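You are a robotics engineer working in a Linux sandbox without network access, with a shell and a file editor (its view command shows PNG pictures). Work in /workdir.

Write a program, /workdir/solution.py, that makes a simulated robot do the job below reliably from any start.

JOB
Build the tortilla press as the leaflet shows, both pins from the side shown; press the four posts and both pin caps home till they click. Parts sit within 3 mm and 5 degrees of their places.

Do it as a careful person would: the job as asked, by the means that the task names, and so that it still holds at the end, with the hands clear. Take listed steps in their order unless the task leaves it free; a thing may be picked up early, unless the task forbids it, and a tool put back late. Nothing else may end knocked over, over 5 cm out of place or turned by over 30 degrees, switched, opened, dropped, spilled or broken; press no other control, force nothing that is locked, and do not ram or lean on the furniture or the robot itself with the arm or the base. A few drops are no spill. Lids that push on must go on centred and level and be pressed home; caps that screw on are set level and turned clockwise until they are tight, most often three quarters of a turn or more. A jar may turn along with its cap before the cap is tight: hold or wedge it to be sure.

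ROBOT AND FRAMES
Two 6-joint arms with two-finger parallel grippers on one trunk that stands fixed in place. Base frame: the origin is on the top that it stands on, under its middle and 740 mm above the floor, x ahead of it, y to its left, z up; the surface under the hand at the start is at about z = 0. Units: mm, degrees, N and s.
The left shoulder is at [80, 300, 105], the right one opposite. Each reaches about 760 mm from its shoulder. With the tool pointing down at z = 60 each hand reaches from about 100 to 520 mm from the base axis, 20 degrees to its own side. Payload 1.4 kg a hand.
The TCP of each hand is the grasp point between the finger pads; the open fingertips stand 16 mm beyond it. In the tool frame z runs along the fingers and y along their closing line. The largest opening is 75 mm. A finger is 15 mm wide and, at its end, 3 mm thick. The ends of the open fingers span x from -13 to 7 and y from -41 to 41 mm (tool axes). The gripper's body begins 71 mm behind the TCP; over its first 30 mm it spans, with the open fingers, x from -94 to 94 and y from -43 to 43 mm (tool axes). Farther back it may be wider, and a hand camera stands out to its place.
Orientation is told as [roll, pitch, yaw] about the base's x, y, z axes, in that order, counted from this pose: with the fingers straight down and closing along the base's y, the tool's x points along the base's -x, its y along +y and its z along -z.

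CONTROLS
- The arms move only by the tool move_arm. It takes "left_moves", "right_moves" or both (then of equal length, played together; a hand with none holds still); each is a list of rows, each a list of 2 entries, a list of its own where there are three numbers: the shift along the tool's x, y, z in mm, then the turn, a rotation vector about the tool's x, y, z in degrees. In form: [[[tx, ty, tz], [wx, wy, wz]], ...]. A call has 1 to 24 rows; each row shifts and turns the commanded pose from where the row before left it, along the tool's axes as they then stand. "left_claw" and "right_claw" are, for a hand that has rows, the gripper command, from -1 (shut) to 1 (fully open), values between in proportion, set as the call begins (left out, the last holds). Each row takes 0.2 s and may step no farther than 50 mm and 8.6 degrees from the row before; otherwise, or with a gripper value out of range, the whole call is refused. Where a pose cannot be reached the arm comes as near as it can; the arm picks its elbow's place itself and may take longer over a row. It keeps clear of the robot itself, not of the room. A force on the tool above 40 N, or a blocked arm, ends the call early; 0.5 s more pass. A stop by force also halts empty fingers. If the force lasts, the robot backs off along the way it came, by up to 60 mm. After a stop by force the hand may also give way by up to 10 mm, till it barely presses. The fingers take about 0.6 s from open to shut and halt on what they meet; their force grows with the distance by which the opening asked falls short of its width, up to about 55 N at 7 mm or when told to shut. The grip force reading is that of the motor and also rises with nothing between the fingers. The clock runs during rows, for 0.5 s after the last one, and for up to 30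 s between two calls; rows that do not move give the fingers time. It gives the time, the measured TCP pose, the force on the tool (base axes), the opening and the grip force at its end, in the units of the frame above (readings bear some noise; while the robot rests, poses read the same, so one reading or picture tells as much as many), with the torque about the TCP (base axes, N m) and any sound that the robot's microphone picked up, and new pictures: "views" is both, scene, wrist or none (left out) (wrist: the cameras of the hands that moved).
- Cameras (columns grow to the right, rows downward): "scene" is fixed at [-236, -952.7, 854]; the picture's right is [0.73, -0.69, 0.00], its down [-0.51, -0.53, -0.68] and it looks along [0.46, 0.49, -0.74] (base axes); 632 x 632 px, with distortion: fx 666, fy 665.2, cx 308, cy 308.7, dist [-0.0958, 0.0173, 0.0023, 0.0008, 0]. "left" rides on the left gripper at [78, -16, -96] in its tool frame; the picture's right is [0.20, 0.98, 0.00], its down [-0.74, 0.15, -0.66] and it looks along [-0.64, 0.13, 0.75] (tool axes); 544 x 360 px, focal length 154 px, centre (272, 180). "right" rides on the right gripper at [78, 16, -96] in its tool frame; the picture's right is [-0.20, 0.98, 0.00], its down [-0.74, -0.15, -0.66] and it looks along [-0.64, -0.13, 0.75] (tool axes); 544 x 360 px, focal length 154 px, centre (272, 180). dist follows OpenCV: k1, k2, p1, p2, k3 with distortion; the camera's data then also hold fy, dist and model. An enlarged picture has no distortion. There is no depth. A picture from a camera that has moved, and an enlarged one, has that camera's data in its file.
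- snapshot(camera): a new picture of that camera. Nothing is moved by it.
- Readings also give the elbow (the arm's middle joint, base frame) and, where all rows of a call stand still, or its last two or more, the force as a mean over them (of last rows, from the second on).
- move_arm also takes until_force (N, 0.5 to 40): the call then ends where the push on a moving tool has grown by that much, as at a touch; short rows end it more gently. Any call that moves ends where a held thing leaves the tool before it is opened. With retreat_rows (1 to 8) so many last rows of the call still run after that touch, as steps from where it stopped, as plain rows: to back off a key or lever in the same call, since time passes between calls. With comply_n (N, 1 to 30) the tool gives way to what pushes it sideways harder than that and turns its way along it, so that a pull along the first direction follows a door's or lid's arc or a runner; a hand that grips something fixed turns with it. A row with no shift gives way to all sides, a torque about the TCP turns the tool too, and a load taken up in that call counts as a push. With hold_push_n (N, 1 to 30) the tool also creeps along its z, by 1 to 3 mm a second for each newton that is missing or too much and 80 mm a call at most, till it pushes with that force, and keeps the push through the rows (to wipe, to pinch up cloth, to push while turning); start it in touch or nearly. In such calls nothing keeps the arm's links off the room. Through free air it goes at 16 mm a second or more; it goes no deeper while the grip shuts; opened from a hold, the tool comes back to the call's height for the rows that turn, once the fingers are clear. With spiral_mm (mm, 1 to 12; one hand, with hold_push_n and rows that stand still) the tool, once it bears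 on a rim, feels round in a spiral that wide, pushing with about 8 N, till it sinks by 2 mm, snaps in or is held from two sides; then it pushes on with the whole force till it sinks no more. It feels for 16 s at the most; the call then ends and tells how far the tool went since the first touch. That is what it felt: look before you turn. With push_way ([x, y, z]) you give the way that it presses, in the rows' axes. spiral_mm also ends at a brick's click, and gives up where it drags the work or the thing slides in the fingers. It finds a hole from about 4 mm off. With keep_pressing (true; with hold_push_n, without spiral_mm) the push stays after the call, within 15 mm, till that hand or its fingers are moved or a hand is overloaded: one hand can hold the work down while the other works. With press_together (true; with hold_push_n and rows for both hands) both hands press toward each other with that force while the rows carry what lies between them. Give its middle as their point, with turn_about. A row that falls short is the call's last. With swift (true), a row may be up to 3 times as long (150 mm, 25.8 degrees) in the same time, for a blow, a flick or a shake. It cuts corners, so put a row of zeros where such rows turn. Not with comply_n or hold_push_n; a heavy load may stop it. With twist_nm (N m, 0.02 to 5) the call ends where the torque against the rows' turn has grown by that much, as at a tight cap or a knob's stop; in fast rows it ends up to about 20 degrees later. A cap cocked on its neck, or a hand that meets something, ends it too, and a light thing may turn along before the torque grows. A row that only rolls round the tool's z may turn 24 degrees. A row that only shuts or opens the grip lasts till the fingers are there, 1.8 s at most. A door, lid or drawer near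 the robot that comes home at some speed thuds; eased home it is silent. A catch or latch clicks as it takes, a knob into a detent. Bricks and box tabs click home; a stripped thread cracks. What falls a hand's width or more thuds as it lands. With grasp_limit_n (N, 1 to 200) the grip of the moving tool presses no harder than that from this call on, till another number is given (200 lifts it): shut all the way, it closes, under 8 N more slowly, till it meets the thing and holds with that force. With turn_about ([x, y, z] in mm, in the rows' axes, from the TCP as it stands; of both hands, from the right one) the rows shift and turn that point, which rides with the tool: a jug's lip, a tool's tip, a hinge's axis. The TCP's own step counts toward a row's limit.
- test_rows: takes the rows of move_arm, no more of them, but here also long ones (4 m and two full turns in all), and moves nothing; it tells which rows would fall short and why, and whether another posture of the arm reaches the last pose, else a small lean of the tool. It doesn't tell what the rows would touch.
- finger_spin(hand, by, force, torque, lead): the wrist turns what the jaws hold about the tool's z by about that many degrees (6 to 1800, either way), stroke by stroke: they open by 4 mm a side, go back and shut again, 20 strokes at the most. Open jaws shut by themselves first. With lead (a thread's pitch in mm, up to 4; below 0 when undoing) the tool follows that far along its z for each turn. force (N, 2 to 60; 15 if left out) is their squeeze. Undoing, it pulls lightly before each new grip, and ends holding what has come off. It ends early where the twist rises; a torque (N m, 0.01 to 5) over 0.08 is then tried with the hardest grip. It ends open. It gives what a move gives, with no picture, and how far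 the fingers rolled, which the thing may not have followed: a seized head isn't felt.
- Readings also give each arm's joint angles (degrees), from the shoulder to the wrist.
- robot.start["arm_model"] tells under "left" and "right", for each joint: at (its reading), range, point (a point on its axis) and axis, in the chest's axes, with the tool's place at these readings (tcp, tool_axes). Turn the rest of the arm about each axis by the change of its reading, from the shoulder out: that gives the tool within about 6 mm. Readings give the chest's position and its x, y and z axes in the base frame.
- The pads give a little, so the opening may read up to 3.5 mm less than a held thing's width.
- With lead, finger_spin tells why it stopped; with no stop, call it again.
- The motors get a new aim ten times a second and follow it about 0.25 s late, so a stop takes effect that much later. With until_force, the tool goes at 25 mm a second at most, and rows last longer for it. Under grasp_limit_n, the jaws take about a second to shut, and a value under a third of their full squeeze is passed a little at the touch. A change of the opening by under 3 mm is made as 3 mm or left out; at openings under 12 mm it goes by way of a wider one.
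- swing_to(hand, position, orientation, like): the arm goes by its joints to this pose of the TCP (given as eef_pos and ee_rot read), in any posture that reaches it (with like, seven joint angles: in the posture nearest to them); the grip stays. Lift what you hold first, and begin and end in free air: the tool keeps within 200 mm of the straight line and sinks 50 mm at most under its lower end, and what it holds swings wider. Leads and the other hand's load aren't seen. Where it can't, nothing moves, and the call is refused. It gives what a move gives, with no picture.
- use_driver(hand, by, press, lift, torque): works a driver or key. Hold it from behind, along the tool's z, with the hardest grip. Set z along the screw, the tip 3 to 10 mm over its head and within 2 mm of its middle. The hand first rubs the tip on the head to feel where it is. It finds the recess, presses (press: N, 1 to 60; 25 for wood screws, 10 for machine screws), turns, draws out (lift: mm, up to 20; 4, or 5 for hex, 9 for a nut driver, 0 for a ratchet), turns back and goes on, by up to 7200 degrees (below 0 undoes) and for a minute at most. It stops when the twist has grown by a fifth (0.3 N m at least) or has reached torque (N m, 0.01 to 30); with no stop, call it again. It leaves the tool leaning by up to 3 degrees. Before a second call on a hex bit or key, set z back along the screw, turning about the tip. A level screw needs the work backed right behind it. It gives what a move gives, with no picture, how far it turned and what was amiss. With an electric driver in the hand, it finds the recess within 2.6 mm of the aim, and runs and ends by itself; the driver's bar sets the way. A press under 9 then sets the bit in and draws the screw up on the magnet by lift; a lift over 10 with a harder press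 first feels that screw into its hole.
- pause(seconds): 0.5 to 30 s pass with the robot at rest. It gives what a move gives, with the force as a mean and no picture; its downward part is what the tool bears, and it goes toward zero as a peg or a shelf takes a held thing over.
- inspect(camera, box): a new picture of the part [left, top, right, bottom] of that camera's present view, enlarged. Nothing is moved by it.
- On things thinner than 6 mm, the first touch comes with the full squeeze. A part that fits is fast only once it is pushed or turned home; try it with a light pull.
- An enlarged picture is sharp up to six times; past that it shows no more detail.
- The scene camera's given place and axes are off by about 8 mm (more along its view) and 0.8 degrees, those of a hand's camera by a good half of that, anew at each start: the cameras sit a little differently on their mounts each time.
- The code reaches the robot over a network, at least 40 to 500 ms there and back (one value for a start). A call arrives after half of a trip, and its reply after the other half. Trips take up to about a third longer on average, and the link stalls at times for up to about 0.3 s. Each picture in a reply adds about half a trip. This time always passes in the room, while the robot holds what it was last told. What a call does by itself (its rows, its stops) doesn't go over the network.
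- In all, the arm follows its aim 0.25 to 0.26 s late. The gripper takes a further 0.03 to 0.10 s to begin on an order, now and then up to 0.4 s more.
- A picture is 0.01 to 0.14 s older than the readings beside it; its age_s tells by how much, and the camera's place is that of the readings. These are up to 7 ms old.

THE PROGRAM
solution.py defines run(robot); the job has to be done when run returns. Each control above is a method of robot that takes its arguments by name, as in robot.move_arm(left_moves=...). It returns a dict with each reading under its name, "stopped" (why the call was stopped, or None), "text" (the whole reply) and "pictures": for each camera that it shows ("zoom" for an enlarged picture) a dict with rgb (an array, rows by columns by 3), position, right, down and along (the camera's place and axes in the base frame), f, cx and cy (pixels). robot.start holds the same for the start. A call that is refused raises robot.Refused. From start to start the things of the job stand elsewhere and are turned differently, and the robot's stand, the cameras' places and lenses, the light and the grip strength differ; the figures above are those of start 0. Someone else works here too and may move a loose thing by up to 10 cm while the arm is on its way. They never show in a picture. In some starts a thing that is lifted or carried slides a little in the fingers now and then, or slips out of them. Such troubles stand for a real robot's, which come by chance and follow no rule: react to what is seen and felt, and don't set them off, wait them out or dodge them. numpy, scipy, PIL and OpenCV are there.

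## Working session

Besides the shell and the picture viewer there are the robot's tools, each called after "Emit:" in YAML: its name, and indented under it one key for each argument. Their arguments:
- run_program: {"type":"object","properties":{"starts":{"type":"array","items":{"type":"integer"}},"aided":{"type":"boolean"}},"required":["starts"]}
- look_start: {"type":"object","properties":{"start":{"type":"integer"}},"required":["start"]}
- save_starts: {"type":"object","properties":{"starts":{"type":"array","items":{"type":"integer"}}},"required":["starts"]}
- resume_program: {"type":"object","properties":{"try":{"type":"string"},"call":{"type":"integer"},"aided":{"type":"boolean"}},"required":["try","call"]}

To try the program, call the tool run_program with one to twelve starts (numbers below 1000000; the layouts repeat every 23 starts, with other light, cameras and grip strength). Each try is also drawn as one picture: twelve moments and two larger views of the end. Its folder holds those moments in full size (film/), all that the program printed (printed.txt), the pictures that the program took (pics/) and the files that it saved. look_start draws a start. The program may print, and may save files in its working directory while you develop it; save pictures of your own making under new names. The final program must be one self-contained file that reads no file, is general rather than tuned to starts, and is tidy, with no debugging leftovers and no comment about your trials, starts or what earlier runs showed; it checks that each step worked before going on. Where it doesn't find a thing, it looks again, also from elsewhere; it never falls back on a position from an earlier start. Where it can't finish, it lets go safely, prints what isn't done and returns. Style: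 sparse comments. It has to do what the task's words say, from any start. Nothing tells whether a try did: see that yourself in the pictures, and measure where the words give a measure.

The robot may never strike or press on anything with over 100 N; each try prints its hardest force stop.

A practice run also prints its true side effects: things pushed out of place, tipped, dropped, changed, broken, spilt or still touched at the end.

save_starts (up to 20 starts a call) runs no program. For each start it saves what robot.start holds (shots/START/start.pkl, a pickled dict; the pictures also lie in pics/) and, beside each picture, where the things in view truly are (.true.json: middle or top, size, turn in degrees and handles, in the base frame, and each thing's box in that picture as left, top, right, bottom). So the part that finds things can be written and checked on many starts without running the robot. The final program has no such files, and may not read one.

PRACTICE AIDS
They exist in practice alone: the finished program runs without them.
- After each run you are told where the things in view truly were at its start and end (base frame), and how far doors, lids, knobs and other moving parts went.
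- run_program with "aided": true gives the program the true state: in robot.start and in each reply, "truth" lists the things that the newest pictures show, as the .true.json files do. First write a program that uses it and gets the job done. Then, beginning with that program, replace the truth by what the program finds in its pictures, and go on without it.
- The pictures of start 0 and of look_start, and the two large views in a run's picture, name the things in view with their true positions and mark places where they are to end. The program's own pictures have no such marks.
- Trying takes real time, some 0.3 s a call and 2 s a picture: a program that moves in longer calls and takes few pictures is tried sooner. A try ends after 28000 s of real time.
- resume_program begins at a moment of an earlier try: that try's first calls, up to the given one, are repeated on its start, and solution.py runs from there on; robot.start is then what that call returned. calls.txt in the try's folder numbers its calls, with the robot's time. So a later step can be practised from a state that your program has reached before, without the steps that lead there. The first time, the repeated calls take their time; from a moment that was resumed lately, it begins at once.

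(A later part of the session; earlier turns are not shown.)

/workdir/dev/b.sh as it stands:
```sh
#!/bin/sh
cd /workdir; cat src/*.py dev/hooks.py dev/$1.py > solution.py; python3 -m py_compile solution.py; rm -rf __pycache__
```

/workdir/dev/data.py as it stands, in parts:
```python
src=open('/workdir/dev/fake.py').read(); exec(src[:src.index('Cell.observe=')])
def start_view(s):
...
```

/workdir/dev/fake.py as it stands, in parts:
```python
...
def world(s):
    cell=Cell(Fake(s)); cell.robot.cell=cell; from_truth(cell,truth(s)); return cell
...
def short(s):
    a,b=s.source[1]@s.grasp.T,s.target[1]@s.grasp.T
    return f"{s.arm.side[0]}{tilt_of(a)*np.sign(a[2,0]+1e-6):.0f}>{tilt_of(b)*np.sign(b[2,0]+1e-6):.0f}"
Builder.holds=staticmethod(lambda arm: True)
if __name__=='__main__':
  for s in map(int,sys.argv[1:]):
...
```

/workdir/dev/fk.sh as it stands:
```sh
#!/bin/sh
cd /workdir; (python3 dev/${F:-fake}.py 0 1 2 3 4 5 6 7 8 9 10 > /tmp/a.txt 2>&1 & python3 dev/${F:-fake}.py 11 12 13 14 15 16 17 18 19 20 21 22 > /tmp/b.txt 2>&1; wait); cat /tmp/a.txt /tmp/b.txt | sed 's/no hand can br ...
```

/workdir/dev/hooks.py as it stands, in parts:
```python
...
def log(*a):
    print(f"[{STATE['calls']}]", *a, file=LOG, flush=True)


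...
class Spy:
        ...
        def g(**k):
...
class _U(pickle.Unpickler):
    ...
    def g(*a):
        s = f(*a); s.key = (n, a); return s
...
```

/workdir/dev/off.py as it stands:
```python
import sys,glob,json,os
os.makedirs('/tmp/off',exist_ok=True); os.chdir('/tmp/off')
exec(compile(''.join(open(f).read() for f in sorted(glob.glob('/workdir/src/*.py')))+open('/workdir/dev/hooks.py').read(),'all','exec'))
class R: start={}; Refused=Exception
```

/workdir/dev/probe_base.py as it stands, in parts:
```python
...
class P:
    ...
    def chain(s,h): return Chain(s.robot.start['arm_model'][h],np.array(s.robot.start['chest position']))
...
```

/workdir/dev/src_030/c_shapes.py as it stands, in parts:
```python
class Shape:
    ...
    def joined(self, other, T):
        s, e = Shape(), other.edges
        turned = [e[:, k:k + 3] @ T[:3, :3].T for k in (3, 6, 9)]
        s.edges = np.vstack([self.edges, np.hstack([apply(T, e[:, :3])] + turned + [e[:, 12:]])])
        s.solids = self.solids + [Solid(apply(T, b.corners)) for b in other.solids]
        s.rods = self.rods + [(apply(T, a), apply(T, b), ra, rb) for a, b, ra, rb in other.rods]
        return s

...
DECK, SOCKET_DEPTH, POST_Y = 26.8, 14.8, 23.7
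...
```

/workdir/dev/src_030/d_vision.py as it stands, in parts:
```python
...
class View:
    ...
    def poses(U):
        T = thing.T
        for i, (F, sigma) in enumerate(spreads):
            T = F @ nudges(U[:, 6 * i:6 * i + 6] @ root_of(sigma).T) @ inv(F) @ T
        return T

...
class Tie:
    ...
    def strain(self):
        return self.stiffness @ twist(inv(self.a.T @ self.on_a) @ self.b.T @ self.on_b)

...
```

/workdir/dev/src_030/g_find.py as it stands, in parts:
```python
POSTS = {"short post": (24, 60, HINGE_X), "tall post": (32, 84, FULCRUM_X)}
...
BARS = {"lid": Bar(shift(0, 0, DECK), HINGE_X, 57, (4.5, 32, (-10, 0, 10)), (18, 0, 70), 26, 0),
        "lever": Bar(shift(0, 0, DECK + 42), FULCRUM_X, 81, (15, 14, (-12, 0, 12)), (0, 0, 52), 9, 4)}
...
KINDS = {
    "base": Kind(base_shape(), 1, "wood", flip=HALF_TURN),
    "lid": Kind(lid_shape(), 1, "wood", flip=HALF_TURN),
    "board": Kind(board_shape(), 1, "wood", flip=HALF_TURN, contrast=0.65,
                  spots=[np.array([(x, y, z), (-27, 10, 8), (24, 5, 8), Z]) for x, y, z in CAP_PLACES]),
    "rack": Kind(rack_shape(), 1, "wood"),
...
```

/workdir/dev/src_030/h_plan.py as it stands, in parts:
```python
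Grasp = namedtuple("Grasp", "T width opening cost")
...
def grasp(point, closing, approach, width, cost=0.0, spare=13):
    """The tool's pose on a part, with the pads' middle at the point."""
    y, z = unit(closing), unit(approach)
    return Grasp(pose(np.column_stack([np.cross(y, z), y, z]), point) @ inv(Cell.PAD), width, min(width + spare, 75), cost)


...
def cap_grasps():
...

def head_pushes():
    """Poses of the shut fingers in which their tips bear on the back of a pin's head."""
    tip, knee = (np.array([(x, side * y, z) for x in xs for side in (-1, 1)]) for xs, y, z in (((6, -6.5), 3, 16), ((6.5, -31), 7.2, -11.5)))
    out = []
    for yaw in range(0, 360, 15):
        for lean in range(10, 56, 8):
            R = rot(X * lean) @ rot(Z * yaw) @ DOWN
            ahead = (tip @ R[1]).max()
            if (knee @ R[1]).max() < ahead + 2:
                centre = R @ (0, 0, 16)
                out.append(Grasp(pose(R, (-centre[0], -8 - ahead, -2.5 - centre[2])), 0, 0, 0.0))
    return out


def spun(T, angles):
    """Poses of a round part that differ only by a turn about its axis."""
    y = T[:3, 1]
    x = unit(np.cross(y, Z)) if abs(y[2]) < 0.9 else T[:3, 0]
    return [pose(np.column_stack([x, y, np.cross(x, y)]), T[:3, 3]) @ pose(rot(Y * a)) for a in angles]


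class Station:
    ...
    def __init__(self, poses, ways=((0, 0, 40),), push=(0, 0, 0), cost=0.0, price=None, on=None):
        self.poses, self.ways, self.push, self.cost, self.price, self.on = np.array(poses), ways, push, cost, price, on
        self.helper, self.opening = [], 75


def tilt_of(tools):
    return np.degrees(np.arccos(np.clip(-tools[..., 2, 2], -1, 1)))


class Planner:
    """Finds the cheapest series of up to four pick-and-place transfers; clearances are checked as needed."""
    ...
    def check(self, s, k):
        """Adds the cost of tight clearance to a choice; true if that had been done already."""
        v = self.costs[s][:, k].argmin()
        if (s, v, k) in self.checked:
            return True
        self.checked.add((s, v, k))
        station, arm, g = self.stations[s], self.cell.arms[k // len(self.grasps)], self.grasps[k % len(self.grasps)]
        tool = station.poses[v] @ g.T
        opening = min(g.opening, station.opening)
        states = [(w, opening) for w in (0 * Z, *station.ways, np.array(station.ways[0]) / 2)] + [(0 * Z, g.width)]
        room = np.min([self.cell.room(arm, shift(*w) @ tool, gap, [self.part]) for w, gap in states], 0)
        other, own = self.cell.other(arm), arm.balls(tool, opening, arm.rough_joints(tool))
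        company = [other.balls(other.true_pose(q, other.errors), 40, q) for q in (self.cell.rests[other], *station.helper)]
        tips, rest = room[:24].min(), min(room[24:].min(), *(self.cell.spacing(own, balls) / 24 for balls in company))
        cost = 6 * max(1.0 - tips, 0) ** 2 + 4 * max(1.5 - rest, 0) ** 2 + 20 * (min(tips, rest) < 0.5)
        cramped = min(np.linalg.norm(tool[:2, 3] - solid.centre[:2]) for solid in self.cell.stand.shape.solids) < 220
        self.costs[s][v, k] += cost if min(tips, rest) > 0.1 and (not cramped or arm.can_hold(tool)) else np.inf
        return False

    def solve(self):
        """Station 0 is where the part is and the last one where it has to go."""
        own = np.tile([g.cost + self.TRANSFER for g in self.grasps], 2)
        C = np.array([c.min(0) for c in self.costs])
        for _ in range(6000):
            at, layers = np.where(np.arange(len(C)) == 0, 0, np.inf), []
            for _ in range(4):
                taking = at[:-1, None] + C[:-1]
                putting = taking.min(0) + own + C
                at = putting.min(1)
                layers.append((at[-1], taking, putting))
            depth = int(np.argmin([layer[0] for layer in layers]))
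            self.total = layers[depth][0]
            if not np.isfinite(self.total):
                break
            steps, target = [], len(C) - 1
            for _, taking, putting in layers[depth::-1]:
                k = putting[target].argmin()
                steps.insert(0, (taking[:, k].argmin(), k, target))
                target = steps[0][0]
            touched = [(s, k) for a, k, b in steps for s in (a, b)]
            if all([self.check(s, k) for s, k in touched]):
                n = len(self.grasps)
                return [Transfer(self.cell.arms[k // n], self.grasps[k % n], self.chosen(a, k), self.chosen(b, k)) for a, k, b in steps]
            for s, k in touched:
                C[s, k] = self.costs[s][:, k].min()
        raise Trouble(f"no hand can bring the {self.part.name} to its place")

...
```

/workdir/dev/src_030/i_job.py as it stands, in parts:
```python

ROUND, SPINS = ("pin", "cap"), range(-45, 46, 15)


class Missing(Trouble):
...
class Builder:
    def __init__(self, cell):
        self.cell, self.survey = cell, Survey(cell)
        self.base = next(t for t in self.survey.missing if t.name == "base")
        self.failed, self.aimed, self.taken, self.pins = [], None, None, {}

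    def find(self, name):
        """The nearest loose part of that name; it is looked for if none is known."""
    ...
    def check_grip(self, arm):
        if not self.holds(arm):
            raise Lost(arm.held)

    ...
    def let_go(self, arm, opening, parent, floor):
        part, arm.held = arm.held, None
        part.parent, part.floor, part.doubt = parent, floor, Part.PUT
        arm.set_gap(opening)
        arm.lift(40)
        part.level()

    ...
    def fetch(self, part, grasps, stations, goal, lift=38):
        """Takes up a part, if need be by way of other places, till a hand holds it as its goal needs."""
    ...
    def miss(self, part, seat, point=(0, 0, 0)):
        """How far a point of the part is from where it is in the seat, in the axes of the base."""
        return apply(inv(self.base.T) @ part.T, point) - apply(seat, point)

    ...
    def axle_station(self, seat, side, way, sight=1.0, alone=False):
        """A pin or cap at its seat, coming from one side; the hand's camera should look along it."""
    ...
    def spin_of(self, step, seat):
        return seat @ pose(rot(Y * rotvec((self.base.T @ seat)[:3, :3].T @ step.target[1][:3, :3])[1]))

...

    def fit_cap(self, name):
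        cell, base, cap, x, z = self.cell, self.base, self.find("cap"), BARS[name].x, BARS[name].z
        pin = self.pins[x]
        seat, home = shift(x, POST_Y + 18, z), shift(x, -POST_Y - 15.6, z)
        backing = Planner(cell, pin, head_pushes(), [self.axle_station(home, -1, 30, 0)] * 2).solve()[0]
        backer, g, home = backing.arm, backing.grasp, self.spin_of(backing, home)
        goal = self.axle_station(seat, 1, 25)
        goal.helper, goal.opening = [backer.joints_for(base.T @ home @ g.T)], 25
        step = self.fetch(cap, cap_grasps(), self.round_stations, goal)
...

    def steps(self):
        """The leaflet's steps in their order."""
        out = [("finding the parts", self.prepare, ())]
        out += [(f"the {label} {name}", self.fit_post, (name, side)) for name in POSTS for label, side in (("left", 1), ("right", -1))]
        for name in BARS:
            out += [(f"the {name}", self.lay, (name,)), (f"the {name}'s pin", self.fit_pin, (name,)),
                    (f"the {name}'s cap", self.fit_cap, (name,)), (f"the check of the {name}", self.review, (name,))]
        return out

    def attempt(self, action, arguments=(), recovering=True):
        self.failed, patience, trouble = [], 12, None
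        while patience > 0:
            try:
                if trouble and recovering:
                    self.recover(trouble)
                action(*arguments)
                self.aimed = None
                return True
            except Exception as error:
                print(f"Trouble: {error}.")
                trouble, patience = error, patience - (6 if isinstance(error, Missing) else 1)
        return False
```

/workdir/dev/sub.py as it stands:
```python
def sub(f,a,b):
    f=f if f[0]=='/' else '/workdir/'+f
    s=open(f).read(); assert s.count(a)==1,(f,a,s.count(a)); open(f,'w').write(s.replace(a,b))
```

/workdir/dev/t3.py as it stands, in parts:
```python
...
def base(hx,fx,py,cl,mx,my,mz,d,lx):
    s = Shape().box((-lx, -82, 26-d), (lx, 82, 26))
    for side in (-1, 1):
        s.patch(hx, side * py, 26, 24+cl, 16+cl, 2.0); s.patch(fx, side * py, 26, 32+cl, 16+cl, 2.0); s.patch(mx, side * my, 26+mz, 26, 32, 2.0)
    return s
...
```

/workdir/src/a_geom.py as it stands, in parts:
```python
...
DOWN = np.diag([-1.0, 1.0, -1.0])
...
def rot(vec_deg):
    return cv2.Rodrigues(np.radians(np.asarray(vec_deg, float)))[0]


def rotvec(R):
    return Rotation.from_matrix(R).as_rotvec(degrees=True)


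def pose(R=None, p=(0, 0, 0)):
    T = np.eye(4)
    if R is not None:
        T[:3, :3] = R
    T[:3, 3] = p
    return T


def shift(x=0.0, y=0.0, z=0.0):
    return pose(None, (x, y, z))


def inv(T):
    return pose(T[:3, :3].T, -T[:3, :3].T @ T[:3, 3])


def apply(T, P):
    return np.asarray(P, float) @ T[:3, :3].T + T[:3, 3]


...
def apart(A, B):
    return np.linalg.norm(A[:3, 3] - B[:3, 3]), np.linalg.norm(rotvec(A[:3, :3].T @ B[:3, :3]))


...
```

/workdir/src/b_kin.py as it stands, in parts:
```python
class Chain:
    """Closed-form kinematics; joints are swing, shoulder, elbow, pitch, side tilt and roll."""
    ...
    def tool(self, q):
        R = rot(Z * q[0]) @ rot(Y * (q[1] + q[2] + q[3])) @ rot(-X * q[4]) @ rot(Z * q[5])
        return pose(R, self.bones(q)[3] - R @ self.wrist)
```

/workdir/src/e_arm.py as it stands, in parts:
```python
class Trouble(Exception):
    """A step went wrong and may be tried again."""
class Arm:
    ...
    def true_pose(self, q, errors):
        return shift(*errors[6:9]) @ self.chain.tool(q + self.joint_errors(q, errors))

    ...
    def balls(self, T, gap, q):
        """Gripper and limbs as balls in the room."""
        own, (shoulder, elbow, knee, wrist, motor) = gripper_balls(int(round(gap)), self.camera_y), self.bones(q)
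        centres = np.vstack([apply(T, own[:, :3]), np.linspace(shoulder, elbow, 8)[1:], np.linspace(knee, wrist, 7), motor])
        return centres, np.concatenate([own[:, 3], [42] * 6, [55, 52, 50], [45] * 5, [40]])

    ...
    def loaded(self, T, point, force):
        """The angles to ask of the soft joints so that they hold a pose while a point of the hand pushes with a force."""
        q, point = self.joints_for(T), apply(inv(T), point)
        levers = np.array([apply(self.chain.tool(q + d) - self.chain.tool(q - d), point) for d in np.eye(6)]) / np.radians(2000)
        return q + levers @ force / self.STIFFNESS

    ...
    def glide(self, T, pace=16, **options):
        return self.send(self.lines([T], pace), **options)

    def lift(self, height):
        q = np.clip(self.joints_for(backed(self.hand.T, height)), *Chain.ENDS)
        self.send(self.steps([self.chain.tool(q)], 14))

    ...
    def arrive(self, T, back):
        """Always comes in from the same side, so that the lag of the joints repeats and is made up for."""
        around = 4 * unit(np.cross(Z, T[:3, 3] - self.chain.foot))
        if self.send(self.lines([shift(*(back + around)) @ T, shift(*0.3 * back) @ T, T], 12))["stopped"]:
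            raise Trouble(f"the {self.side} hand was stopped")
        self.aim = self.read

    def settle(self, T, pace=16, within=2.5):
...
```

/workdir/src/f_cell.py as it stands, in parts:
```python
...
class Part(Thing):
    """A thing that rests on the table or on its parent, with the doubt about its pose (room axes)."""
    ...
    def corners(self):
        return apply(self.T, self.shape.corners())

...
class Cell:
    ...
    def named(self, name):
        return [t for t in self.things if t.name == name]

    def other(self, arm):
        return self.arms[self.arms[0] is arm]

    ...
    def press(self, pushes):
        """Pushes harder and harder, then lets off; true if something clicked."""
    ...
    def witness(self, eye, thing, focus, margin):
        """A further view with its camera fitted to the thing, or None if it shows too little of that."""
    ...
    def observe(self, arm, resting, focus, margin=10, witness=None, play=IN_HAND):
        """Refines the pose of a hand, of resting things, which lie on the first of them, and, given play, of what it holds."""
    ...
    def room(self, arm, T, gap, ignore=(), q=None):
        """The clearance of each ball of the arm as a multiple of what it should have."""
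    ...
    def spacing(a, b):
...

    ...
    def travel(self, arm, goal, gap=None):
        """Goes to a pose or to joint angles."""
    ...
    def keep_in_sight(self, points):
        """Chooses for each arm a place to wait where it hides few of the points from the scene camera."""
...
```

```bash
cd /workdir && cat > /tmp/e3.py <<'EOF'
exec(open('/workdir/dev/sub.py').read())
s=open('/workdir/src/h_plan.py').read()
a=s.index('def head_pushes'); b=s.index('def spun')
s=s[:a]+'''def head_pushes():
    """Poses in which the shut fingers lie flat on the back of a pin's head, with their slanted edge or with their back."""
    faces = [(90, 42, (-15.4, 0, 6)), (0, 10, (-3, 4.8, 4)), (180, 10, (-3, -4.8, 4))]
    return [Grasp(pose(rot(X * lean) @ rot(Z * yaw) @ DOWN, -8 * Y) @ shift(*np.negative(touch)), 0, 0, 0.0) for yaw, lean, touch in faces]


'''+s[b:]
open('/workdir/src/h_plan.py','w').write(s)
sub('src/h_plan.py','''        self.helper, self.opening = [], 75
''','''        self.opening, self.force, self.helper = 75, None, []
''')
sub('src/h_plan.py','''        company = [other.balls(other.true_pose(q, other.errors), 40, q) for q in (self.cell.rests[other], *station.helper)]
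        tips, rest = room[:24].min(), min(room[24:].min(), *(self.cell.spacing(own, balls) / 24 for balls in company))
        cost = 6 * max(1.0 - tips, 0) ** 2 + 4 * max(1.5 - rest, 0) ** 2 + 20 * (min(tips, rest) < 0.5)
''','''        company = [other.balls(other.true_pose(q, other.errors), 40, q) for q in (self.cell.rests[other], *station.helper[:1])]
        tips, rest = room[:24].min(), min(room[24:].min(), *(self.cell.spacing(own, balls) / 24 for balls in company))
        cost = 6 * max(1.0 - tips, 0) ** 2 + 4 * max(1.5 - rest, 0) ** 2 + 20 * (min(tips, rest) < 0.5)
        if station.force is not None:
            cost += self.strain(arm, station.postures(arm, tool)[1], station.helper[1:])
''')
sub('src/h_plan.py','''    def solve(self):''','''    def strain(self, arm, q, helper):
        """The price of a push: what is asked of the joints for it has to lie in their ranges and clear of the helper."""
        def body(arm, q):
            centres, radii = arm.balls(arm.chain.tool(q), 10, q)
            return centres[radii > 0], radii[radii > 0]

        overlaps = [-self.cell.spacing(body(arm, q), body(self.cell.other(arm), p)) for p in helper]
        beyond = np.maximum(Chain.ENDS[0] - q, q - Chain.ENDS[1]).max()
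        return (max(beyond + 3, 0) / 2) ** 2 + (max([0, *overlaps]) / 6) ** 2

    def solve(self):''')
sub('src/h_plan.py','''def tilt_of(tools):''','''def tilt_of(tools):''')
sub('src/h_plan.py','''        self.opening, self.force, self.helper = 75, None, []
''','''        self.opening, self.force, self.helper = 75, None, []

    def postures(self, arm, tool):
        """The joint angles of an arm that pushes here: as they are, and as they are asked for."""
        return [arm.loaded(tool, self.poses[0, :3, 3], share * self.force) for share in (0, 1)]
''')
EOF
python3 /tmp/e3.py; cat > dev/q5.py <<'EOF'
exec(open('/workdir/dev/fake.py').read().split("if __name__")[0])
for s in map(int,sys.argv[1:]):
    cell=world(s); b=Builder(cell); b.base=base=cell.named('base')[0]; out=[]
    cell.keep_in_sight(apply(b.base.T, [(x, y, 50) for x in range(-130, 131, 20) for y in range(-100, 101, 25)]))
    for n,(w,h,x) in POSTS.items():
        for side in (1,-1): b.base.shape=b.base.shape.joined(KINDS[n].shape,shift(x,side*POST_Y,12))
    cell.things=[t for t in cell.things if t.name not in POSTS]
    for name,bar in BARS.items():
        p=cell.named(name)[0]; p.T=base.T@bar.seat
        home=shift(bar.x,-POST_Y-15.6,bar.z); pin=Part('pin',KINDS['pin'].shape,base.T@home); cell.things.append(pin)
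        seat=shift(bar.x,POST_Y+18,bar.z); cap=Part('cap',KINDS['cap'].shape,base.T@seat)
        back,goal=b.axle_station(home,-1,30,0),b.axle_station(seat,1,25)
        back.force=38*base.T[:3,1]; goal.force=-back.force; goal.opening=25
        try:
            for i in range(2):
                P=Planner(cell,pin,head_pushes(),[back]*2); st=P.solve()[0]; tb=P.total
                T=st.target[1]@st.grasp.T; arm=st.arm
                goal.helper=back.postures(arm,T)
                if i: break
                P=Planner(cell,cap,cap_grasps(),[goal]*2); sc=P.solve()[0]; tc=P.total
                back.helper=goal.postures(sc.arm,sc.target[1]@sc.grasp.T)
            def body(arm, q):
                centres, radii = arm.balls(arm.chain.tool(q), 10, q)
                return centres[radii > 0], radii[radii > 0]
            sl=lambda q: -np.maximum(Chain.ENDS[0] - q, q - Chain.ENDS[1]).max()
            sp=lambda st,seat: rotvec((base.T@seat)[:3,:3].T@st.target[1][:3,:3])[1]
            out.append(f"{(tb-7)/2:4.1f} {'BAa'[[g.T.tolist() for g in head_pushes()].index(st.grasp.T.tolist())]}{sp(st,home):+3.0f} sl {sl(goal.helper[1]):2.0f}  cap {(tc-7)/2:.1f} {short(sc).split('>')[0]}{sp(sc,seat):+3.0f} sl {sl(back.helper[1]):2.0f} sp {cell.spacing(body(arm,goal.helper[1]),body(sc.arm,back.helper[1])):3.0f}")
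        except Trouble as e: out.append(str(e)[17:26])
    print('%2d'%s,base.T[:2,3].round(),' | '.join(out),flush=True)
EOF
time F=q5 sh dev/fk.sh
```

```text
 0 [ 289. -369.]  0.1 A-10 sl 12  cap 3.0 l-61-40 sl 27 sp   0 | 12.9 a-45 sl -4  cap 1.7 l-55 +0 sl 39 sp  36
 1 [345. -28.]  0.1 A-10 sl 46  cap 1.7 l-59-25 sl 25 sp   1 |  0.1 A +5 sl 48  cap 1.3 l-48-20 sl 28 sp   4
 2 [ 346. -217.]  0.1 A -5 sl 24  cap 1.2 l-48-20 sl 45 sp   0 |  0.1 A -5 sl 26  cap 0.9 l-40 +0 sl 58 sp   4
 3 [345.  71.]  0.6 A-15 sl 39  cap 2.3 l-56-30 sl 17 sp  -3 |  0.0 A +0 sl 54  cap 1.3 l-52-15 sl 21 sp   1
 4 [340.  70.]  0.4 A-15 sl 38  cap 2.4 l-56-30 sl 20 sp   0 |  0.0 A +0 sl 55  cap 1.4 l-53-20 sl 16 sp   3
 5 [359.  68.]  0.6 A-15 sl 32  cap 2.4 l-56-30 sl 19 sp  -1 |  0.1 A +5 sl 49  cap 1.4 l-52-15 sl 22 sp   4
 6 [ 358. -328.]  0.1 A-10 sl 16  cap 3.1 l-61-40 sl 26 sp   1 |  0.1 A -5 sl  7  cap 1.3 l-48-20 sl 43 sp   4
 7 [357.  23.]  0.3 A-20 sl 51  cap 2.5 l-61-40 sl 31 sp   1 |  0.1 A +0 sl 52  cap 1.3 l-50-25 sl 20 sp  -0
 8 [ 318. -221.]  0.1 A -5 sl 28  cap 1.2 l-48-20 sl 50 sp   3 |  0.4 A +5 sl 19  cap 0.9 l-40 +0 sl 59 sp  10
 9 [343. -10.]  0.1 A-10 sl 44  cap 1.9 l-58-35 sl 34 sp   4 |  0.0 A +0 sl 52  cap 1.2 l-48-20 sl 26 sp  -0
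10 [340.  70.]  0.4 A-15 sl 38  cap 2.4 l-56-30 sl 20 sp   0 |  0.0 A +0 sl 55  cap 1.4 l-53-20 sl 16 sp   3
11 [340.  70.]  0.4 A-15 sl 38  cap 2.4 l-56-30 sl 20 sp   0 |  0.0 A +0 sl 55  cap 1.4 l-53-20 sl 16 sp   3
12 [ 340. -330.]  0.1 A-10 sl 16  cap 2.5 l-58-35 sl 26 sp   0 |  0.1 A-10 sl  5  cap 1.4 l-52-15 sl 48 sp   1
13 [340.  70.]  0.4 A-15 sl 38  cap 2.4 l-56-30 sl 20 sp   0 |  0.0 A +0 sl 55  cap 1.4 l-53-20 sl 16 sp   3
14 [297. -17.]  0.1 A -5 sl 44  cap 1.5 l-55-35 sl 34 sp   1 |  0.0 A +0 sl 51  cap 1.4 l-53-20 sl 19 sp   3
15 [ 340. -130.]  0.1 A -5 sl 33  cap 1.3 l-50-25 sl 47 sp   1 |  0.1 A +0 sl 39  cap 0.9 l-40 +0 sl 55 sp  -0
16 [356.  81.]  0.9 B -5 sl 32  cap 2.5 l-58-35 sl 21 sp  25 |  0.0 A +0 sl 52  cap 1.4 l-53-20 sl 17 sp   4
17 [340.  20.]  0.2 A-15 sl 51  cap 1.9 l-58-35 sl 29 sp   1 |  0.1 A +5 sl 50  cap 1.4 l-53-20 sl 18 sp   6
18 [ 337. -238.]  0.1 A -5 sl 22  cap 1.3 l-48-20 sl 42 sp   1 |  0.1 A -5 sl 19  cap 0.9 l-40 +0 sl 57 sp   5
19 [340. -30.]  0.1 A-10 sl 46  cap 1.9 l-58-35 sl 36 sp   4 |  0.0 A +0 sl 52  cap 1.2 l-48-20 sl 28 sp   2
20 [ 328. -121.]  0.1 A +0 sl 30  cap 1.2 l-48-20 sl 42 sp  -1 |  0.0 A +0 sl 42  cap 1.0 l-40 -5 sl 55 sp   0
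21 [300.  93.]  0.0 a +0 sl 38  cap 0.9 r-40 +0 sl 45 sp   1 |  0.1 a +5 sl 34  cap 1.3 r-50+25 sl 49 sp   1
22 [334.  31.]  0.2 A-15 sl 51  cap 1.9 l-58-35 sl 27 sp   0 |  0.1 A +0 sl 56  cap 1.4 l-53-20 sl 17 sp  -0
real	0m34.170s
user	1m0.444s
sys	0m6.916s
```

```bash
cd /workdir && cat > dev/q8.py <<'EOF'
exec(open('/workdir/dev/fake.py').read().split("if __name__")[0])
s=0
cell=world(s); b=Builder(cell); b.base=base=cell.named('base')[0]
for n,(w,h,x) in POSTS.items():
    for side in (1,-1): b.base.shape=b.base.shape.joined(KINDS[n].shape,shift(x,side*POST_Y,12))
cell.things=[t for t in cell.things if t.name not in POSTS]
for name,bar in BARS.items(): cell.named(name)[0].T=base.T@bar.seat
home=shift(bar.x,-POST_Y-15.6,bar.z); arm=cell.arms[1]
print(base.T.round(2))
back=b.axle_station(home,-1,30,0); back.force=38*base.T[:3,1]
for k,g in enumerate(head_pushes()):
    for sp in (-60,-45,-30,-15,0,15,30):
        T=base.T@home@pose(rot(Y*sp))@g.T
        q0,q1=back.postures(arm,T); room=cell.room(arm,T,0)
        print('BAa'[k],sp,q0.round(),q1.round(),room[:24].min().round(1),room[24:].min().round(1))
EOF
python3 dev/q8.py
```

```text
[[   1.     -0.03    0.    289.  ]
 [   0.03    1.      0.   -369.  ]
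 [   0.      0.      1.      0.  ]
 [   0.      0.      0.      1.  ]]
B -60 [-89.  17. 129.  96.  39. 130.] [-89.  17. 131. 112.  21. 130.] 7.7 2.9
B -45 [-83.   9. 127.  94.  35. 150.] [-82.   9. 128. 116.  24. 150.] 7.7 2.7
B -30 [-75.   5. 123.  93.  31. 169.] [-75.   5. 125. 120.  26. 169.] 7.7 2.8
B -15 [ -67.    5.  119.   94.   25. -173.] [ -66.    5.  121.  121.   28. -173.] 7.4 3.1
B 0 [ -59.    8.  114.   96.   19. -157.] [ -58.    8.  116.  122.   28. -157.] 7.4 3.2
B 15 [ -52.   14.  109.   99.   14. -143.] [ -51.   14.  111.  122.   28. -143.] 7.7 3.0
B 30 [ -46.   21.  105.  103.   10. -131.] [ -45.   21.  106.  123.   27. -131.] 7.7 2.8
A -60 [ -89.  -16.  140.   76.   58. -108.] [ -88.  -16.  142.  103.   51. -101.] 7.6 0.8
A -45 [-76. -23. 137.  68.  46. -83.] [-75. -23. 139.  99.  50. -77.] 7.6 1.8
A -30 [-63. -22. 133.  66.  31. -67.] [-62. -22. 134.  98.  43. -60.] 7.6 2.8
A -15 [-51. -16. 127.  68.  18. -54.] [-50. -16. 129.  97.  34. -48.] 7.6 3.0
A 0 [-42.  -7. 121.  73.   7. -45.] [-41.  -7. 122.  97.  27. -38.] 7.6 3.1
A 15 [-36.   4. 115.  79.  -1. -36.] [-35.   4. 116.  99.  21. -30.] 7.6 2.7
A 30 [-31.  16. 109.  86.  -7. -29.] [-30.  16. 110. 101.  17. -22.] 7.6 0.6
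a -60 [-103.    3.  147.   68.   51.   50.] [-102.    3.  148.   83.   33.   44.] 7.6 -0.7
a -45 [-97. -11. 145.  68.  41.  69.] [-96. -11. 146.  91.  31.  62.] 7.6 0.9
a -30 [-87. -19. 141.  69.  30.  86.] [-86. -19. 143.  98.  27.  79.] 7.6 2.6
a -15 [-74. -21. 136.  72.  17. 102.] [-73. -21. 137. 104.  21.  95.] 7.6 2.8
a 0 [-61. -18. 130.  77.   5. 117.] [-60. -17. 131. 108.  15. 110.] 7.6 2.9
a 15 [-50. -10. 123.  84.  -5. 131.] [-49. -10. 124. 112.  11. 124.] 7.6 3.1
a 30 [-41.   1. 116.  92. -12. 143.] [-40.   1. 118. 115.   8. 137.] 7.6 3.0
```

```bash
cd /workdir && cat > /tmp/e4.py <<'EOF'
exec(open('/workdir/dev/sub.py').read())
s=open('/workdir/src/h_plan.py').read()
a=s.index('def head_pushes'); b=s.index('def spun')
s=s[:a]+'''def head_pushes():
    """Poses in which the shut fingers bear on a pin's head with a broad face, never with their tips, which dig in."""
    def bearing(yaw, lean, touch, height=0.0, cost=0.0):
        return Grasp(pose(rot(X * lean) @ rot(Z * yaw) @ DOWN, (0, -8, height)) @ shift(*np.negative(touch)), 0, 0, cost)

    out = [bearing(90, 42, (-15.4, 0, 6))]
    for yaw, side in ((0, 1), (180, -1)):
        out += [bearing(yaw, 10, (-3, 4.8 * side, 4)), bearing(yaw, -3, (-3, 6.1 * side, -4), 8.9, 2.0)]
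    return out


'''+s[b:]
open('/workdir/src/h_plan.py','w').write(s)
sub('src/h_plan.py','''        overlaps = [-self.cell.spacing(body(arm, q), body(self.cell.other(arm), p)) for p in helper]''','''        overlaps = [-5 - self.cell.spacing(body(arm, q), body(self.cell.other(arm), p)) for p in helper]''')
sub('src/h_plan.py','''(max([0, *overlaps]) / 6) ** 2''','''(max([0, *overlaps]) / 4) ** 2''')
sub('dev/q5.py','''            for i in range(2):
                P=Planner(cell,pin,head_pushes(),[back]*2); st=P.solve()[0]; tb=P.total
                T=st.target[1]@st.grasp.T; arm=st.arm
                goal.helper=back.postures(arm,T)
                if i: break
                P=Planner(cell,cap,cap_grasps(),[goal]*2); sc=P.solve()[0]; tc=P.total
                back.helper=goal.postures(sc.arm,sc.target[1]@sc.grasp.T)
''','''            for i in range(2):
                P=Planner(cell,cap,cap_grasps(),[goal]*2); sc=P.solve()[0]; tc=P.total
                back.helper=goal.postures(sc.arm,sc.target[1]@sc.grasp.T)
                if i: break
                P=Planner(cell,pin,head_pushes(),[back]*2); st=P.solve()[0]; tb=P.total
                T=st.target[1]@st.grasp.T; arm=st.arm
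                goal.helper=back.postures(arm,T)
''')
sub('dev/q5.py',"'BAa'","'BARar'")
EOF
python3 /tmp/e4.py; F=q5 sh dev/fk.sh
```

```text
 0 [ 289. -369.]  0.1 A-10 sl 12  cap 3.0 l-61-40 sl 27 sp   0 |  2.7 R-15 sl  0  cap 1.7 l-55 +0 sl 39 sp   2
 1 [345. -28.]  0.9 B+10 sl 21  cap 0.9 l-40 +0 sl 27 sp  -5 |  0.6 A+15 sl 39  cap 1.0 l-40 -5 sl 41 sp   1
 2 [ 346. -217.]  0.1 A-10 sl 32  cap 1.2 l-46-25 sl 45 sp  -3 |  0.1 A -5 sl 26  cap 0.9 l-40 +0 sl 58 sp   4
 3 [345.  71.]  1.1 B-25 sl 46  cap 0.9 l-40 +0 sl 20 sp  -5 |  0.5 a-25 sl  6  cap 0.9 l-40 +0 sl 26 sp  -6
 4 [340.  70.]  1.2 B-25 sl 44  cap 0.9 l-40 +5 sl 20 sp  -2 |  0.9 B -5 sl 41  cap 0.9 l-40 +0 sl 30 sp  -4
 5 [359.  68.]  1.2 B-30 sl 46  cap 0.9 l-40 +0 sl 21 sp  -3 |  0.9 B -5 sl 43  cap 0.9 l-40 +0 sl 28 sp  -3
 6 [ 358. -328.]  0.1 A-10 sl 16  cap 3.1 l-61-40 sl 26 sp   1 |  0.1 A -5 sl  7  cap 1.3 l-48-20 sl 43 sp   4
 7 [357.  23.]  1.2 B-30 sl 38  cap 0.9 l-40 +0 sl 25 sp  -2 |  0.9 B -5 sl 37  cap 0.9 l-40 +0 sl 38 sp  -5
 8 [ 318. -221.]  0.1 A-10 sl 35  cap 1.1 l-46-25 sl 49 sp  -1 |  0.4 A +5 sl 19  cap 0.9 l-40 +0 sl 59 sp  10
 9 [343. -10.]  0.9 B+10 sl 21  cap 0.9 l-40 +0 sl 27 sp  -5 |  0.3 A+15 sl 37  cap 0.9 l-40 +0 sl 41 sp  -4
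10 [340.  70.]  1.2 B-25 sl 44  cap 0.9 l-40 +0 sl 21 sp  -6 |  0.9 B -5 sl 41  cap 0.9 l-40 +0 sl 30 sp  -4
11 [340.  70.]  1.1 B-25 sl 44  cap 0.9 l-40 +0 sl 21 sp  -6 |  0.9 B -5 sl 41  cap 0.9 l-40 +0 sl 30 sp  -4
12 [ 340. -330.]  0.1 A-10 sl 16  cap 2.5 l-58-35 sl 26 sp   0 |  0.1 A-10 sl  5  cap 1.3 l-47-15 sl 39 sp  -2
13 [340.  70.]  1.1 B-25 sl 44  cap 0.9 l-40 +0 sl 21 sp  -6 |  0.9 B -5 sl 41  cap 0.9 l-40 +0 sl 30 sp  -4
14 [297. -17.]  0.9 B +5 sl 23  cap 0.9 l-40 +0 sl 30 sp  -2 |  0.1 A+10 sl 47  cap 0.9 l-40 +0 sl 36 sp  -3
15 [ 340. -130.]  0.9 B +0 sl 19  cap 0.9 l-40 -5 sl 39 sp   2 |  0.0 A +0 sl 39  cap 0.9 l-40 +0 sl 55 sp  -0
16 [356.  81.]  1.2 B-30 sl 44  cap 0.9 l-40 +0 sl 21 sp  -2 |  0.9 B-10 sl 42  cap 0.9 l-40 +0 sl 29 sp  -1
17 [340.  20.]  1.0 B+15 sl 20  cap 0.9 l-40 +0 sl 25 sp  -5 |  0.8 A+20 sl 35  cap 1.0 l-40 -5 sl 35 sp   2
18 [ 337. -238.]  0.1 A-10 sl 29  cap 1.2 l-46-25 sl 40 sp  -1 |  0.1 A -5 sl 19  cap 0.9 l-40 +0 sl 57 sp   5
19 [340. -30.]  0.9 B +5 sl 22  cap 0.9 l-40 +0 sl 28 sp  -5 |  0.3 A+15 sl 37  cap 0.9 l-40 +0 sl 44 sp  -2
20 [ 328. -121.]  0.9 B +0 sl 19  cap 0.9 l-40 -5 sl 37 sp   1 |  0.0 A +0 sl 42  cap 0.9 l-40 +0 sl 53 sp  -5
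21 [300.  93.]  0.0 a +0 sl 38  cap 0.9 r-40 +0 sl 45 sp   1 |  0.9 B +0 sl 20  cap 0.9 r-40 +0 sl 37 sp  -0
22 [334.  31.]  1.0 B+15 sl 22  cap 0.9 l-40 +0 sl 23 sp  -5 |  0.9 a-35 sl  5  cap 0.9 l-40 +0 sl 36 sp  11
```

```bash
cd /workdir && awk -F'[][]' '$2>=441 && $2<=447' runs/030_start101/log.txt | cut -c1-200; echo; awk -F'[][]' '$2>=441 && $2<=452' runs/032_start101/log.txt | cut -c1-200 | head -20; grep -A8 "heard: snap" runs/030_start93/log.txt | tail -12 | cut -c1-200
```

```text
[441]    mv l 4 t 606.0 [439.0, 34.8, 68.0] F [-7.0, 29.3, -3.9] gap 16.8   ['heard: snap']
[441]    mv r 4 t 606.0 [443.6, -58.1, 69.4] F [1.9, -25.0, 0.5] gap 0.0   ['heard: snap']
[441]   press 34 (array([-8.6, -2.7,  4.2,  0.8, -1.6,  0.3]), array([-7. , 29.3, -3.9])) (array([ 6.6, 10.3, -1.5, -2.7,  1.8, -1.5]), array([  1.9, -25. ,   0.5]))
[442]    mv l 19 t 610.5 [441.5, 43.5, 65.2] F [-1.0, 0.9, -0.7] gap 16.8   
[442]    mv r 19 t 610.5 [446.5, -67.8, 66.5] F [-7.4, -3.9, -2.1] gap 0.0   
[443]    mv l 2 t 611.8 [442.1, 43.8, 64.8] F [0.8, -1.0, 0.8] gap 24.9 {'left_claw': -0.33}  
[444]    mv l 5 t 613.5 [443.1, 43.2, 102.0] F [-0.4, -0.6, -2.7] gap 24.9   
[445]    mv r 8 t 615.8 [439.9, -84.0, 94.5] F [-3.2, -0.2, -10.7] gap 0.0   
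[445] checkpoint review
[447]    mv l 21 t 621.1 [239.1, 557.3, 202.2] F [0.9, 1.1, -0.1] gap 24.9   

[499]    mv l 21 t 718.6 [193.3, 491.0, 190.6] F [1.5, 3.4, 2.6] gap 25.0   
--
[704]    mv l 4 t 981.2 [240.1, 13.4, 102.2] F [1.6, 19.9, -0.6] gap 16.6   ['heard: snap']
[704]    mv r 4 t 981.2 [240.7, -74.3, 97.3] F [2.8, -20.5, 4.6] gap 0.0   ['heard: snap']
[704]   press 30 (array([-5.7,  1.3,  0.7,  0.2, -1.1,  0.2]), array([ 1.6, 19.9, -0.6])) (array([ 2. ,  8.2, -1. , -2.1,  0.8, -0.7]), array([  2.8, -20.5,   4.6]))
[705]    mv l 18 t 985.5 [239.1, 20.3, 98.5] F [-3.4, 4.0, 1.0] gap 16.6   
[705]    mv r 18 t 985.5 [242.9, -79.9, 95.1] F [3.6, 3.3, 1.3] gap 0.0   
[706]    mv l 2 t 986.9 [239.3, 20.0, 98.8] F [-0.5, -0.3, 1.2] gap 25.0 {'left_claw': -0.33}  
[707]    mv l 5 t 988.6 [240.5, 19.8, 138.4] F [0.6, -0.7, -1.0] gap 25.0   
[708]    mv r 8 t 990.9 [242.7, -92.7, 128.1] F [-0.2, 0.6, -1.7] gap 0.0   
[708] checkpoint review
[710]    mv l 21 t 996.3 [192.3, 492.2, 189.9] F [1.0, 0.7, 0.8] gap 25.0   awk: fatal: cannot open file `runs/032_start101/log.txt' for reading: No such file or directory
```

```bash
cd /workdir && cat > /tmp/e5.py <<'EOF'
exec(open('/workdir/dev/sub.py').read())
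s=open('/workdir/src/i_job.py').read()
a=s.index('    def fit_cap'); b=s.index('    def steps')
s=s[:a]+'''    def plan_backing(self, pin, home, cap, goal):
        """Chooses how a hand bears against the pin's head so that it and the hand at the cap leave each other room."""
        back = self.axle_station(home, -1, 30, 0)
        back.force, goal.force = FIRM * self.base.T[:3, 1], -FIRM * self.base.T[:3, 1]
        for part, grasps, station, opposite in ((cap, cap_grasps(), goal, back), (pin, head_pushes(), back, goal)):
            step = Planner(self.cell, part, grasps, [station] * 2).solve()[0]
            opposite.helper = station.postures(step.arm, step.target[1] @ step.grasp.T)
        return step.arm, self.spin_of(step, home) @ step.grasp.T

    def fit_cap(self, name):
        cell, base, cap, x, z = self.cell, self.base, self.find("cap"), BARS[name].x, BARS[name].z
        pin = self.pins[x]
        seat, home = shift(x, POST_Y + 18, z), shift(x, -POST_Y - 15.6, z)
        goal = self.axle_station(seat, 1, 25)
        goal.opening = 25
        backer, bearing = self.plan_backing(pin, home, cap, goal)
        step = self.fetch(cap, cap_grasps(), self.round_stations, goal)
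        arm, seat = step.arm, self.spin_of(step, seat)

        def at(out, up=0):
            return base.T @ shift(0, out, up) @ seat @ inv(arm.grip)

        def look():
            self.check_grip(arm)
            focus = np.vstack([cap.corners(), apply(base.T @ seat, (0, -10, 0))])
            cell.observe(arm, [base], focus, 70, cell.witness(None, base, focus, 80))
            log('  cap', self.miss(cap, seat, -9 * Y).round(1), arm.force, backer.force, base.T[:2, 3])

        def backing_at(out, up=0):
            return base.T @ shift(0, -out, up) @ bearing

        def pressed_home():
            for _ in range(10):
                arm.arrive(at(16), 12 * base.T[:3, 1])
                look()
                if np.hypot(*self.miss(cap, seat, -9 * Y)[::2]) < 1.6:
                    break
            arm.glide(at(5), 3, touching=True)
            way = base.T[:3, 1]
            if cell.press({arm: (at(0), apply(base.T @ seat, 0 * Y), -way), backer: (backing_at(0), apply(base.T @ home, -8 * Y), way)}):
                return True
            base.doubt = np.array([3, 4, 0.2, 0.15, 0.15, 1.5])
            arm.glide(at(20), 5, touching=True)

        cell.travel(arm, at(28, 35))
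        look()
        arm.glide(at(28))
        behind = 9 - self.miss(pin, home)[1]
        cell.travel(backer, backing_at(behind, 30), 0)
        for up in (0, None):
            cell.observe(backer, [base], pin.corners(), 70, cell.witness(None, base, pin.corners(), 80))
            if up is not None:
                backer.settle(backing_at(behind, up), 8, 2)
        backer.glide(backing_at(0), 4, touching=True)
        pin.T = base.T @ home
        try:
            cap.built = any(pressed_home() for _ in range(4))
        finally:
            span = apart(arm.hand.T, backer.hand.T)[0]
            backer.glide(backing_at(25), 8, touching=True)
            self.caught = apart(arm.hand.T, backer.hand.T)[0] < span + 10
            log('  span', apart(arm.hand.T, backer.hand.T)[0] - span)
            if cap.built:
                self.let_go(arm, goal.opening, base, None)
            else:
                arm.glide(at(28), 8, touching=True)
        if self.caught:
            raise Trouble(f"the {backer.side} hand is caught on the pin and stays there")
        if not cap.built:
            raise Trouble("the cap does not click")
        backer.lift(35)

'''+s[b:]
open('/workdir/src/i_job.py','w').write(s)
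sub('src/i_job.py','''ROUND, SPINS = ("pin", "cap"), range(-45, 46, 15)
''','''ROUND, SPINS = ("pin", "cap"), range(-45, 46, 15)
FIRM = 38.0
''')
sub('src/i_job.py','''        self.failed, self.aimed, self.taken, self.pins = [], None, None, {}''','''        self.failed, self.aimed, self.taken, self.pins, self.caught = [], None, None, {}, False''')
sub('src/i_job.py','''        while patience > 0:''','''        while patience > 0 and not self.caught:''')
sub('src/h_plan.py','''with a broad face, never with their tips, which dig in.''','''with a broad face rather than with their sharp tips.''')
EOF
python3 /tmp/e5.py; time sh dev/fk.sh
```

```text
0 [ 289. -369.] [55, -115] 24s lid 7 r-5>-5 | pin 14 r-16>-7 | cap 7 r-14>-14 bl-61 | lever 7 r-5>-5 | pin 14 r-16>-5 | cap 12 r-15>-15 bl-55
1 [345. -28.] [130, -55] 25s lid 16 l0>0,r-20>-20 | pin 9 r15>5 | cap 9 r-43>-43 bl-40 | lever 16 l0>0,l-20>-20 | pin 11 r16>5 | cap 8 r18>18 bl-40
2 [ 346. -217.] [55, -55] 18s lid 7 r-5>-5 | pin 12 r21>16 | cap 7 r-14>-14 bl-46 | lever 8 r-15>-15 | pin 12 r21>18 | cap 7 r-11>-11 bl-40
3 [345.  71.] [55, -70] 21s lid 14 l0>0,l-10>-10 | pin 8 r-15>-18 | cap 9 r-48>-48 bl-40 | lever 7 l-10>-10 | pin 8 r-10>-10 | cap 8 r27>27 bl-40
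4 [340.  70.] [55, -115] 19s lid 7 l-10>-10 | pin 8 r-15>-18 | cap 9 r-48>-48 bl-40 | lever 7 l-10>-10 | pin 8 r-10>-10 | cap 9 r-42>-42 bl-40
5 [359.  68.] [55, -55] 25s lid 15 l0>0,l-10>-10 | pin 8 r-20>-22 | cap 9 r-50>-50 bl-40 | lever 7 l-15>-15 | pin 8 r-10>-10 | cap 9 r-42>-42 bl-40
6 [ 358. -328.] [55, -55] 17s lid 7 r-5>-5 | pin 13 r15>10 | cap 7 r-14>-14 bl-61 | lever 7 r-5>-5 | pin 13 r15>5 | cap 7 r-11>-11 bl-48
7 [357.  23.] [55, -55] 25s lid 15 l0>0,l-15>-15 | pin 8 r-15>-18 | cap 9 r-50>-50 bl-40 | lever 8 l-15>-15 | pin 8 r-15>-15 | cap 9 r-42>-42 bl-40
8 [ 318. -221.] [55, -55] 17s lid 7 r-5>-5 | pin 12 r21>16 | cap 7 r-14>-14 bl-46 | lever 8 r-20>-20 | pin 12 r21>21 | cap 8 r11>11 bl-40
9 [343. -10.] [55, -55] 19s lid 11 l-15>-15 | pin 8 r15>10 | cap 9 r-43>-43 bl-40 | lever 8 l-20>-20 | pin 9 r15>0 | cap 8 r18>18 bl-40
10 [340.  70.] [55, -55] 20s lid 7 l-10>-10 | pin 8 r-15>-18 | cap 9 r-48>-48 bl-40 | lever 7 l-10>-10 | pin 8 r-15>-15 | cap 9 r-42>-42 bl-40
11 [340.  70.] [55, -55] 21s lid 7 l-10>-10 | pin 8 r-15>-18 | cap 9 r-48>-48 bl-40 | lever 7 l-10>-10 | pin 8 r-10>-10 | cap 9 r-42>-42 bl-40
12 [ 340. -330.] [55, -130] 19s lid 7 r-5>-5 | pin 15 r-18>-11 | cap 7 r-14>-14 bl-58 | lever 9 r-25>-25 | pin 15 r-18>-10 | cap 7 r-14>-14 bl-47
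13 [340.  70.] [55, -55] 18s lid 7 l-10>-10 | pin 8 r-15>-18 | cap 9 r-48>-48 bl-40 | lever 7 l-10>-10 | pin 8 r-10>-10 | cap 9 r-42>-42 bl-40
14 [297. -17.] [55, -55] 19s lid 8 l-15>-15 | pin 8 r15>5 | cap 9 r-42>-42 bl-40 | lever 15 l-10>-10,l-15>-15 | pin 9 r15>0 | cap 7 r14>14 bl-40
15 [ 340. -130.] [55, -55] 19s lid 7 r-10>-10 | pin 11 r25>20 | cap 9 r-42>-42 bl-40 | lever 13 r-35>-35 | pin 11 r25>22 | cap 7 r10>10 bl-40
16 [356.  81.] [130, -55] 24s lid 14 l0>0,l-10>-10 | pin 8 r-20>-22 | cap 9 r-50>-50 bl-40 | lever 7 l-10>-10 | pin 8 r-10>-10 | cap 9 r-43>-43 bl-40
17 [340.  20.] [55, -70] 18s lid 8 l-15>-15 | pin 8 r-10>-14 | cap 9 r-44>-44 bl-40 | lever 8 l-15>-15 | pin 8 r-5>-5 | cap 9 r22>22 bl-40
18 [ 337. -238.] [55, -55] 17s lid 7 r-5>-5 | pin 12 r21>16 | cap 7 r-14>-14 bl-46 | lever 9 r-20>-20 | pin 12 r21>21 | cap 7 r-11>-11 bl-40
19 [340. -30.] [55, -55] 18s lid 8 l-20>-20 | pin 8 r15>5 | cap 9 r-42>-42 bl-40 | lever 10 l-20>-20 | pin 9 r15>0 | cap 8 r18>18 bl-40
20 [ 328. -121.] [55, -55] 19s lid 7 r-10>-10 | pin 10 r16>5 | cap 9 r-42>-42 bl-40 | lever 10 r-30>-30 | pin 11 r29>27 | cap 7 r10>10 bl-40
21 [300.  93.] [130, -55] 26s lid 14 l0>0,l-5>-5 | pin 15 r0>4,l-11>-15 | cap 7 l10>10 br-40 | lever 16 l-20>-20,l-5>-5 | pin 15 r0>4,l-11>-16 | cap 9 l-42>-42 br-40
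22 [334.  31.] [55, -55] 21s lid 15 l0>0,l-15>-15 | pin 8 r-15>-16 | cap 9 r-44>-44 bl-40 | lever 7 l-15>-15 | pin 8 r-10>-10 | cap 9 r36>36 bl-40
real	3m58.951s
user	7m32.065s
sys	0m13.120s
```

```bash
cd /workdir && python3 - <<'EOF'
exec(open('/workdir/dev/sub.py').read())
sub('src/i_job.py','behind = 9 - self.miss(pin, home)[1]','behind = max(9 - self.miss(pin, home)[1], 25)')
EOF
sh dev/b.sh full; df -h /workdir | tail -1; du -sh runs
```

```text
/dev/vda        252G  7.0G   75G   9% /
5.6G	runs
```

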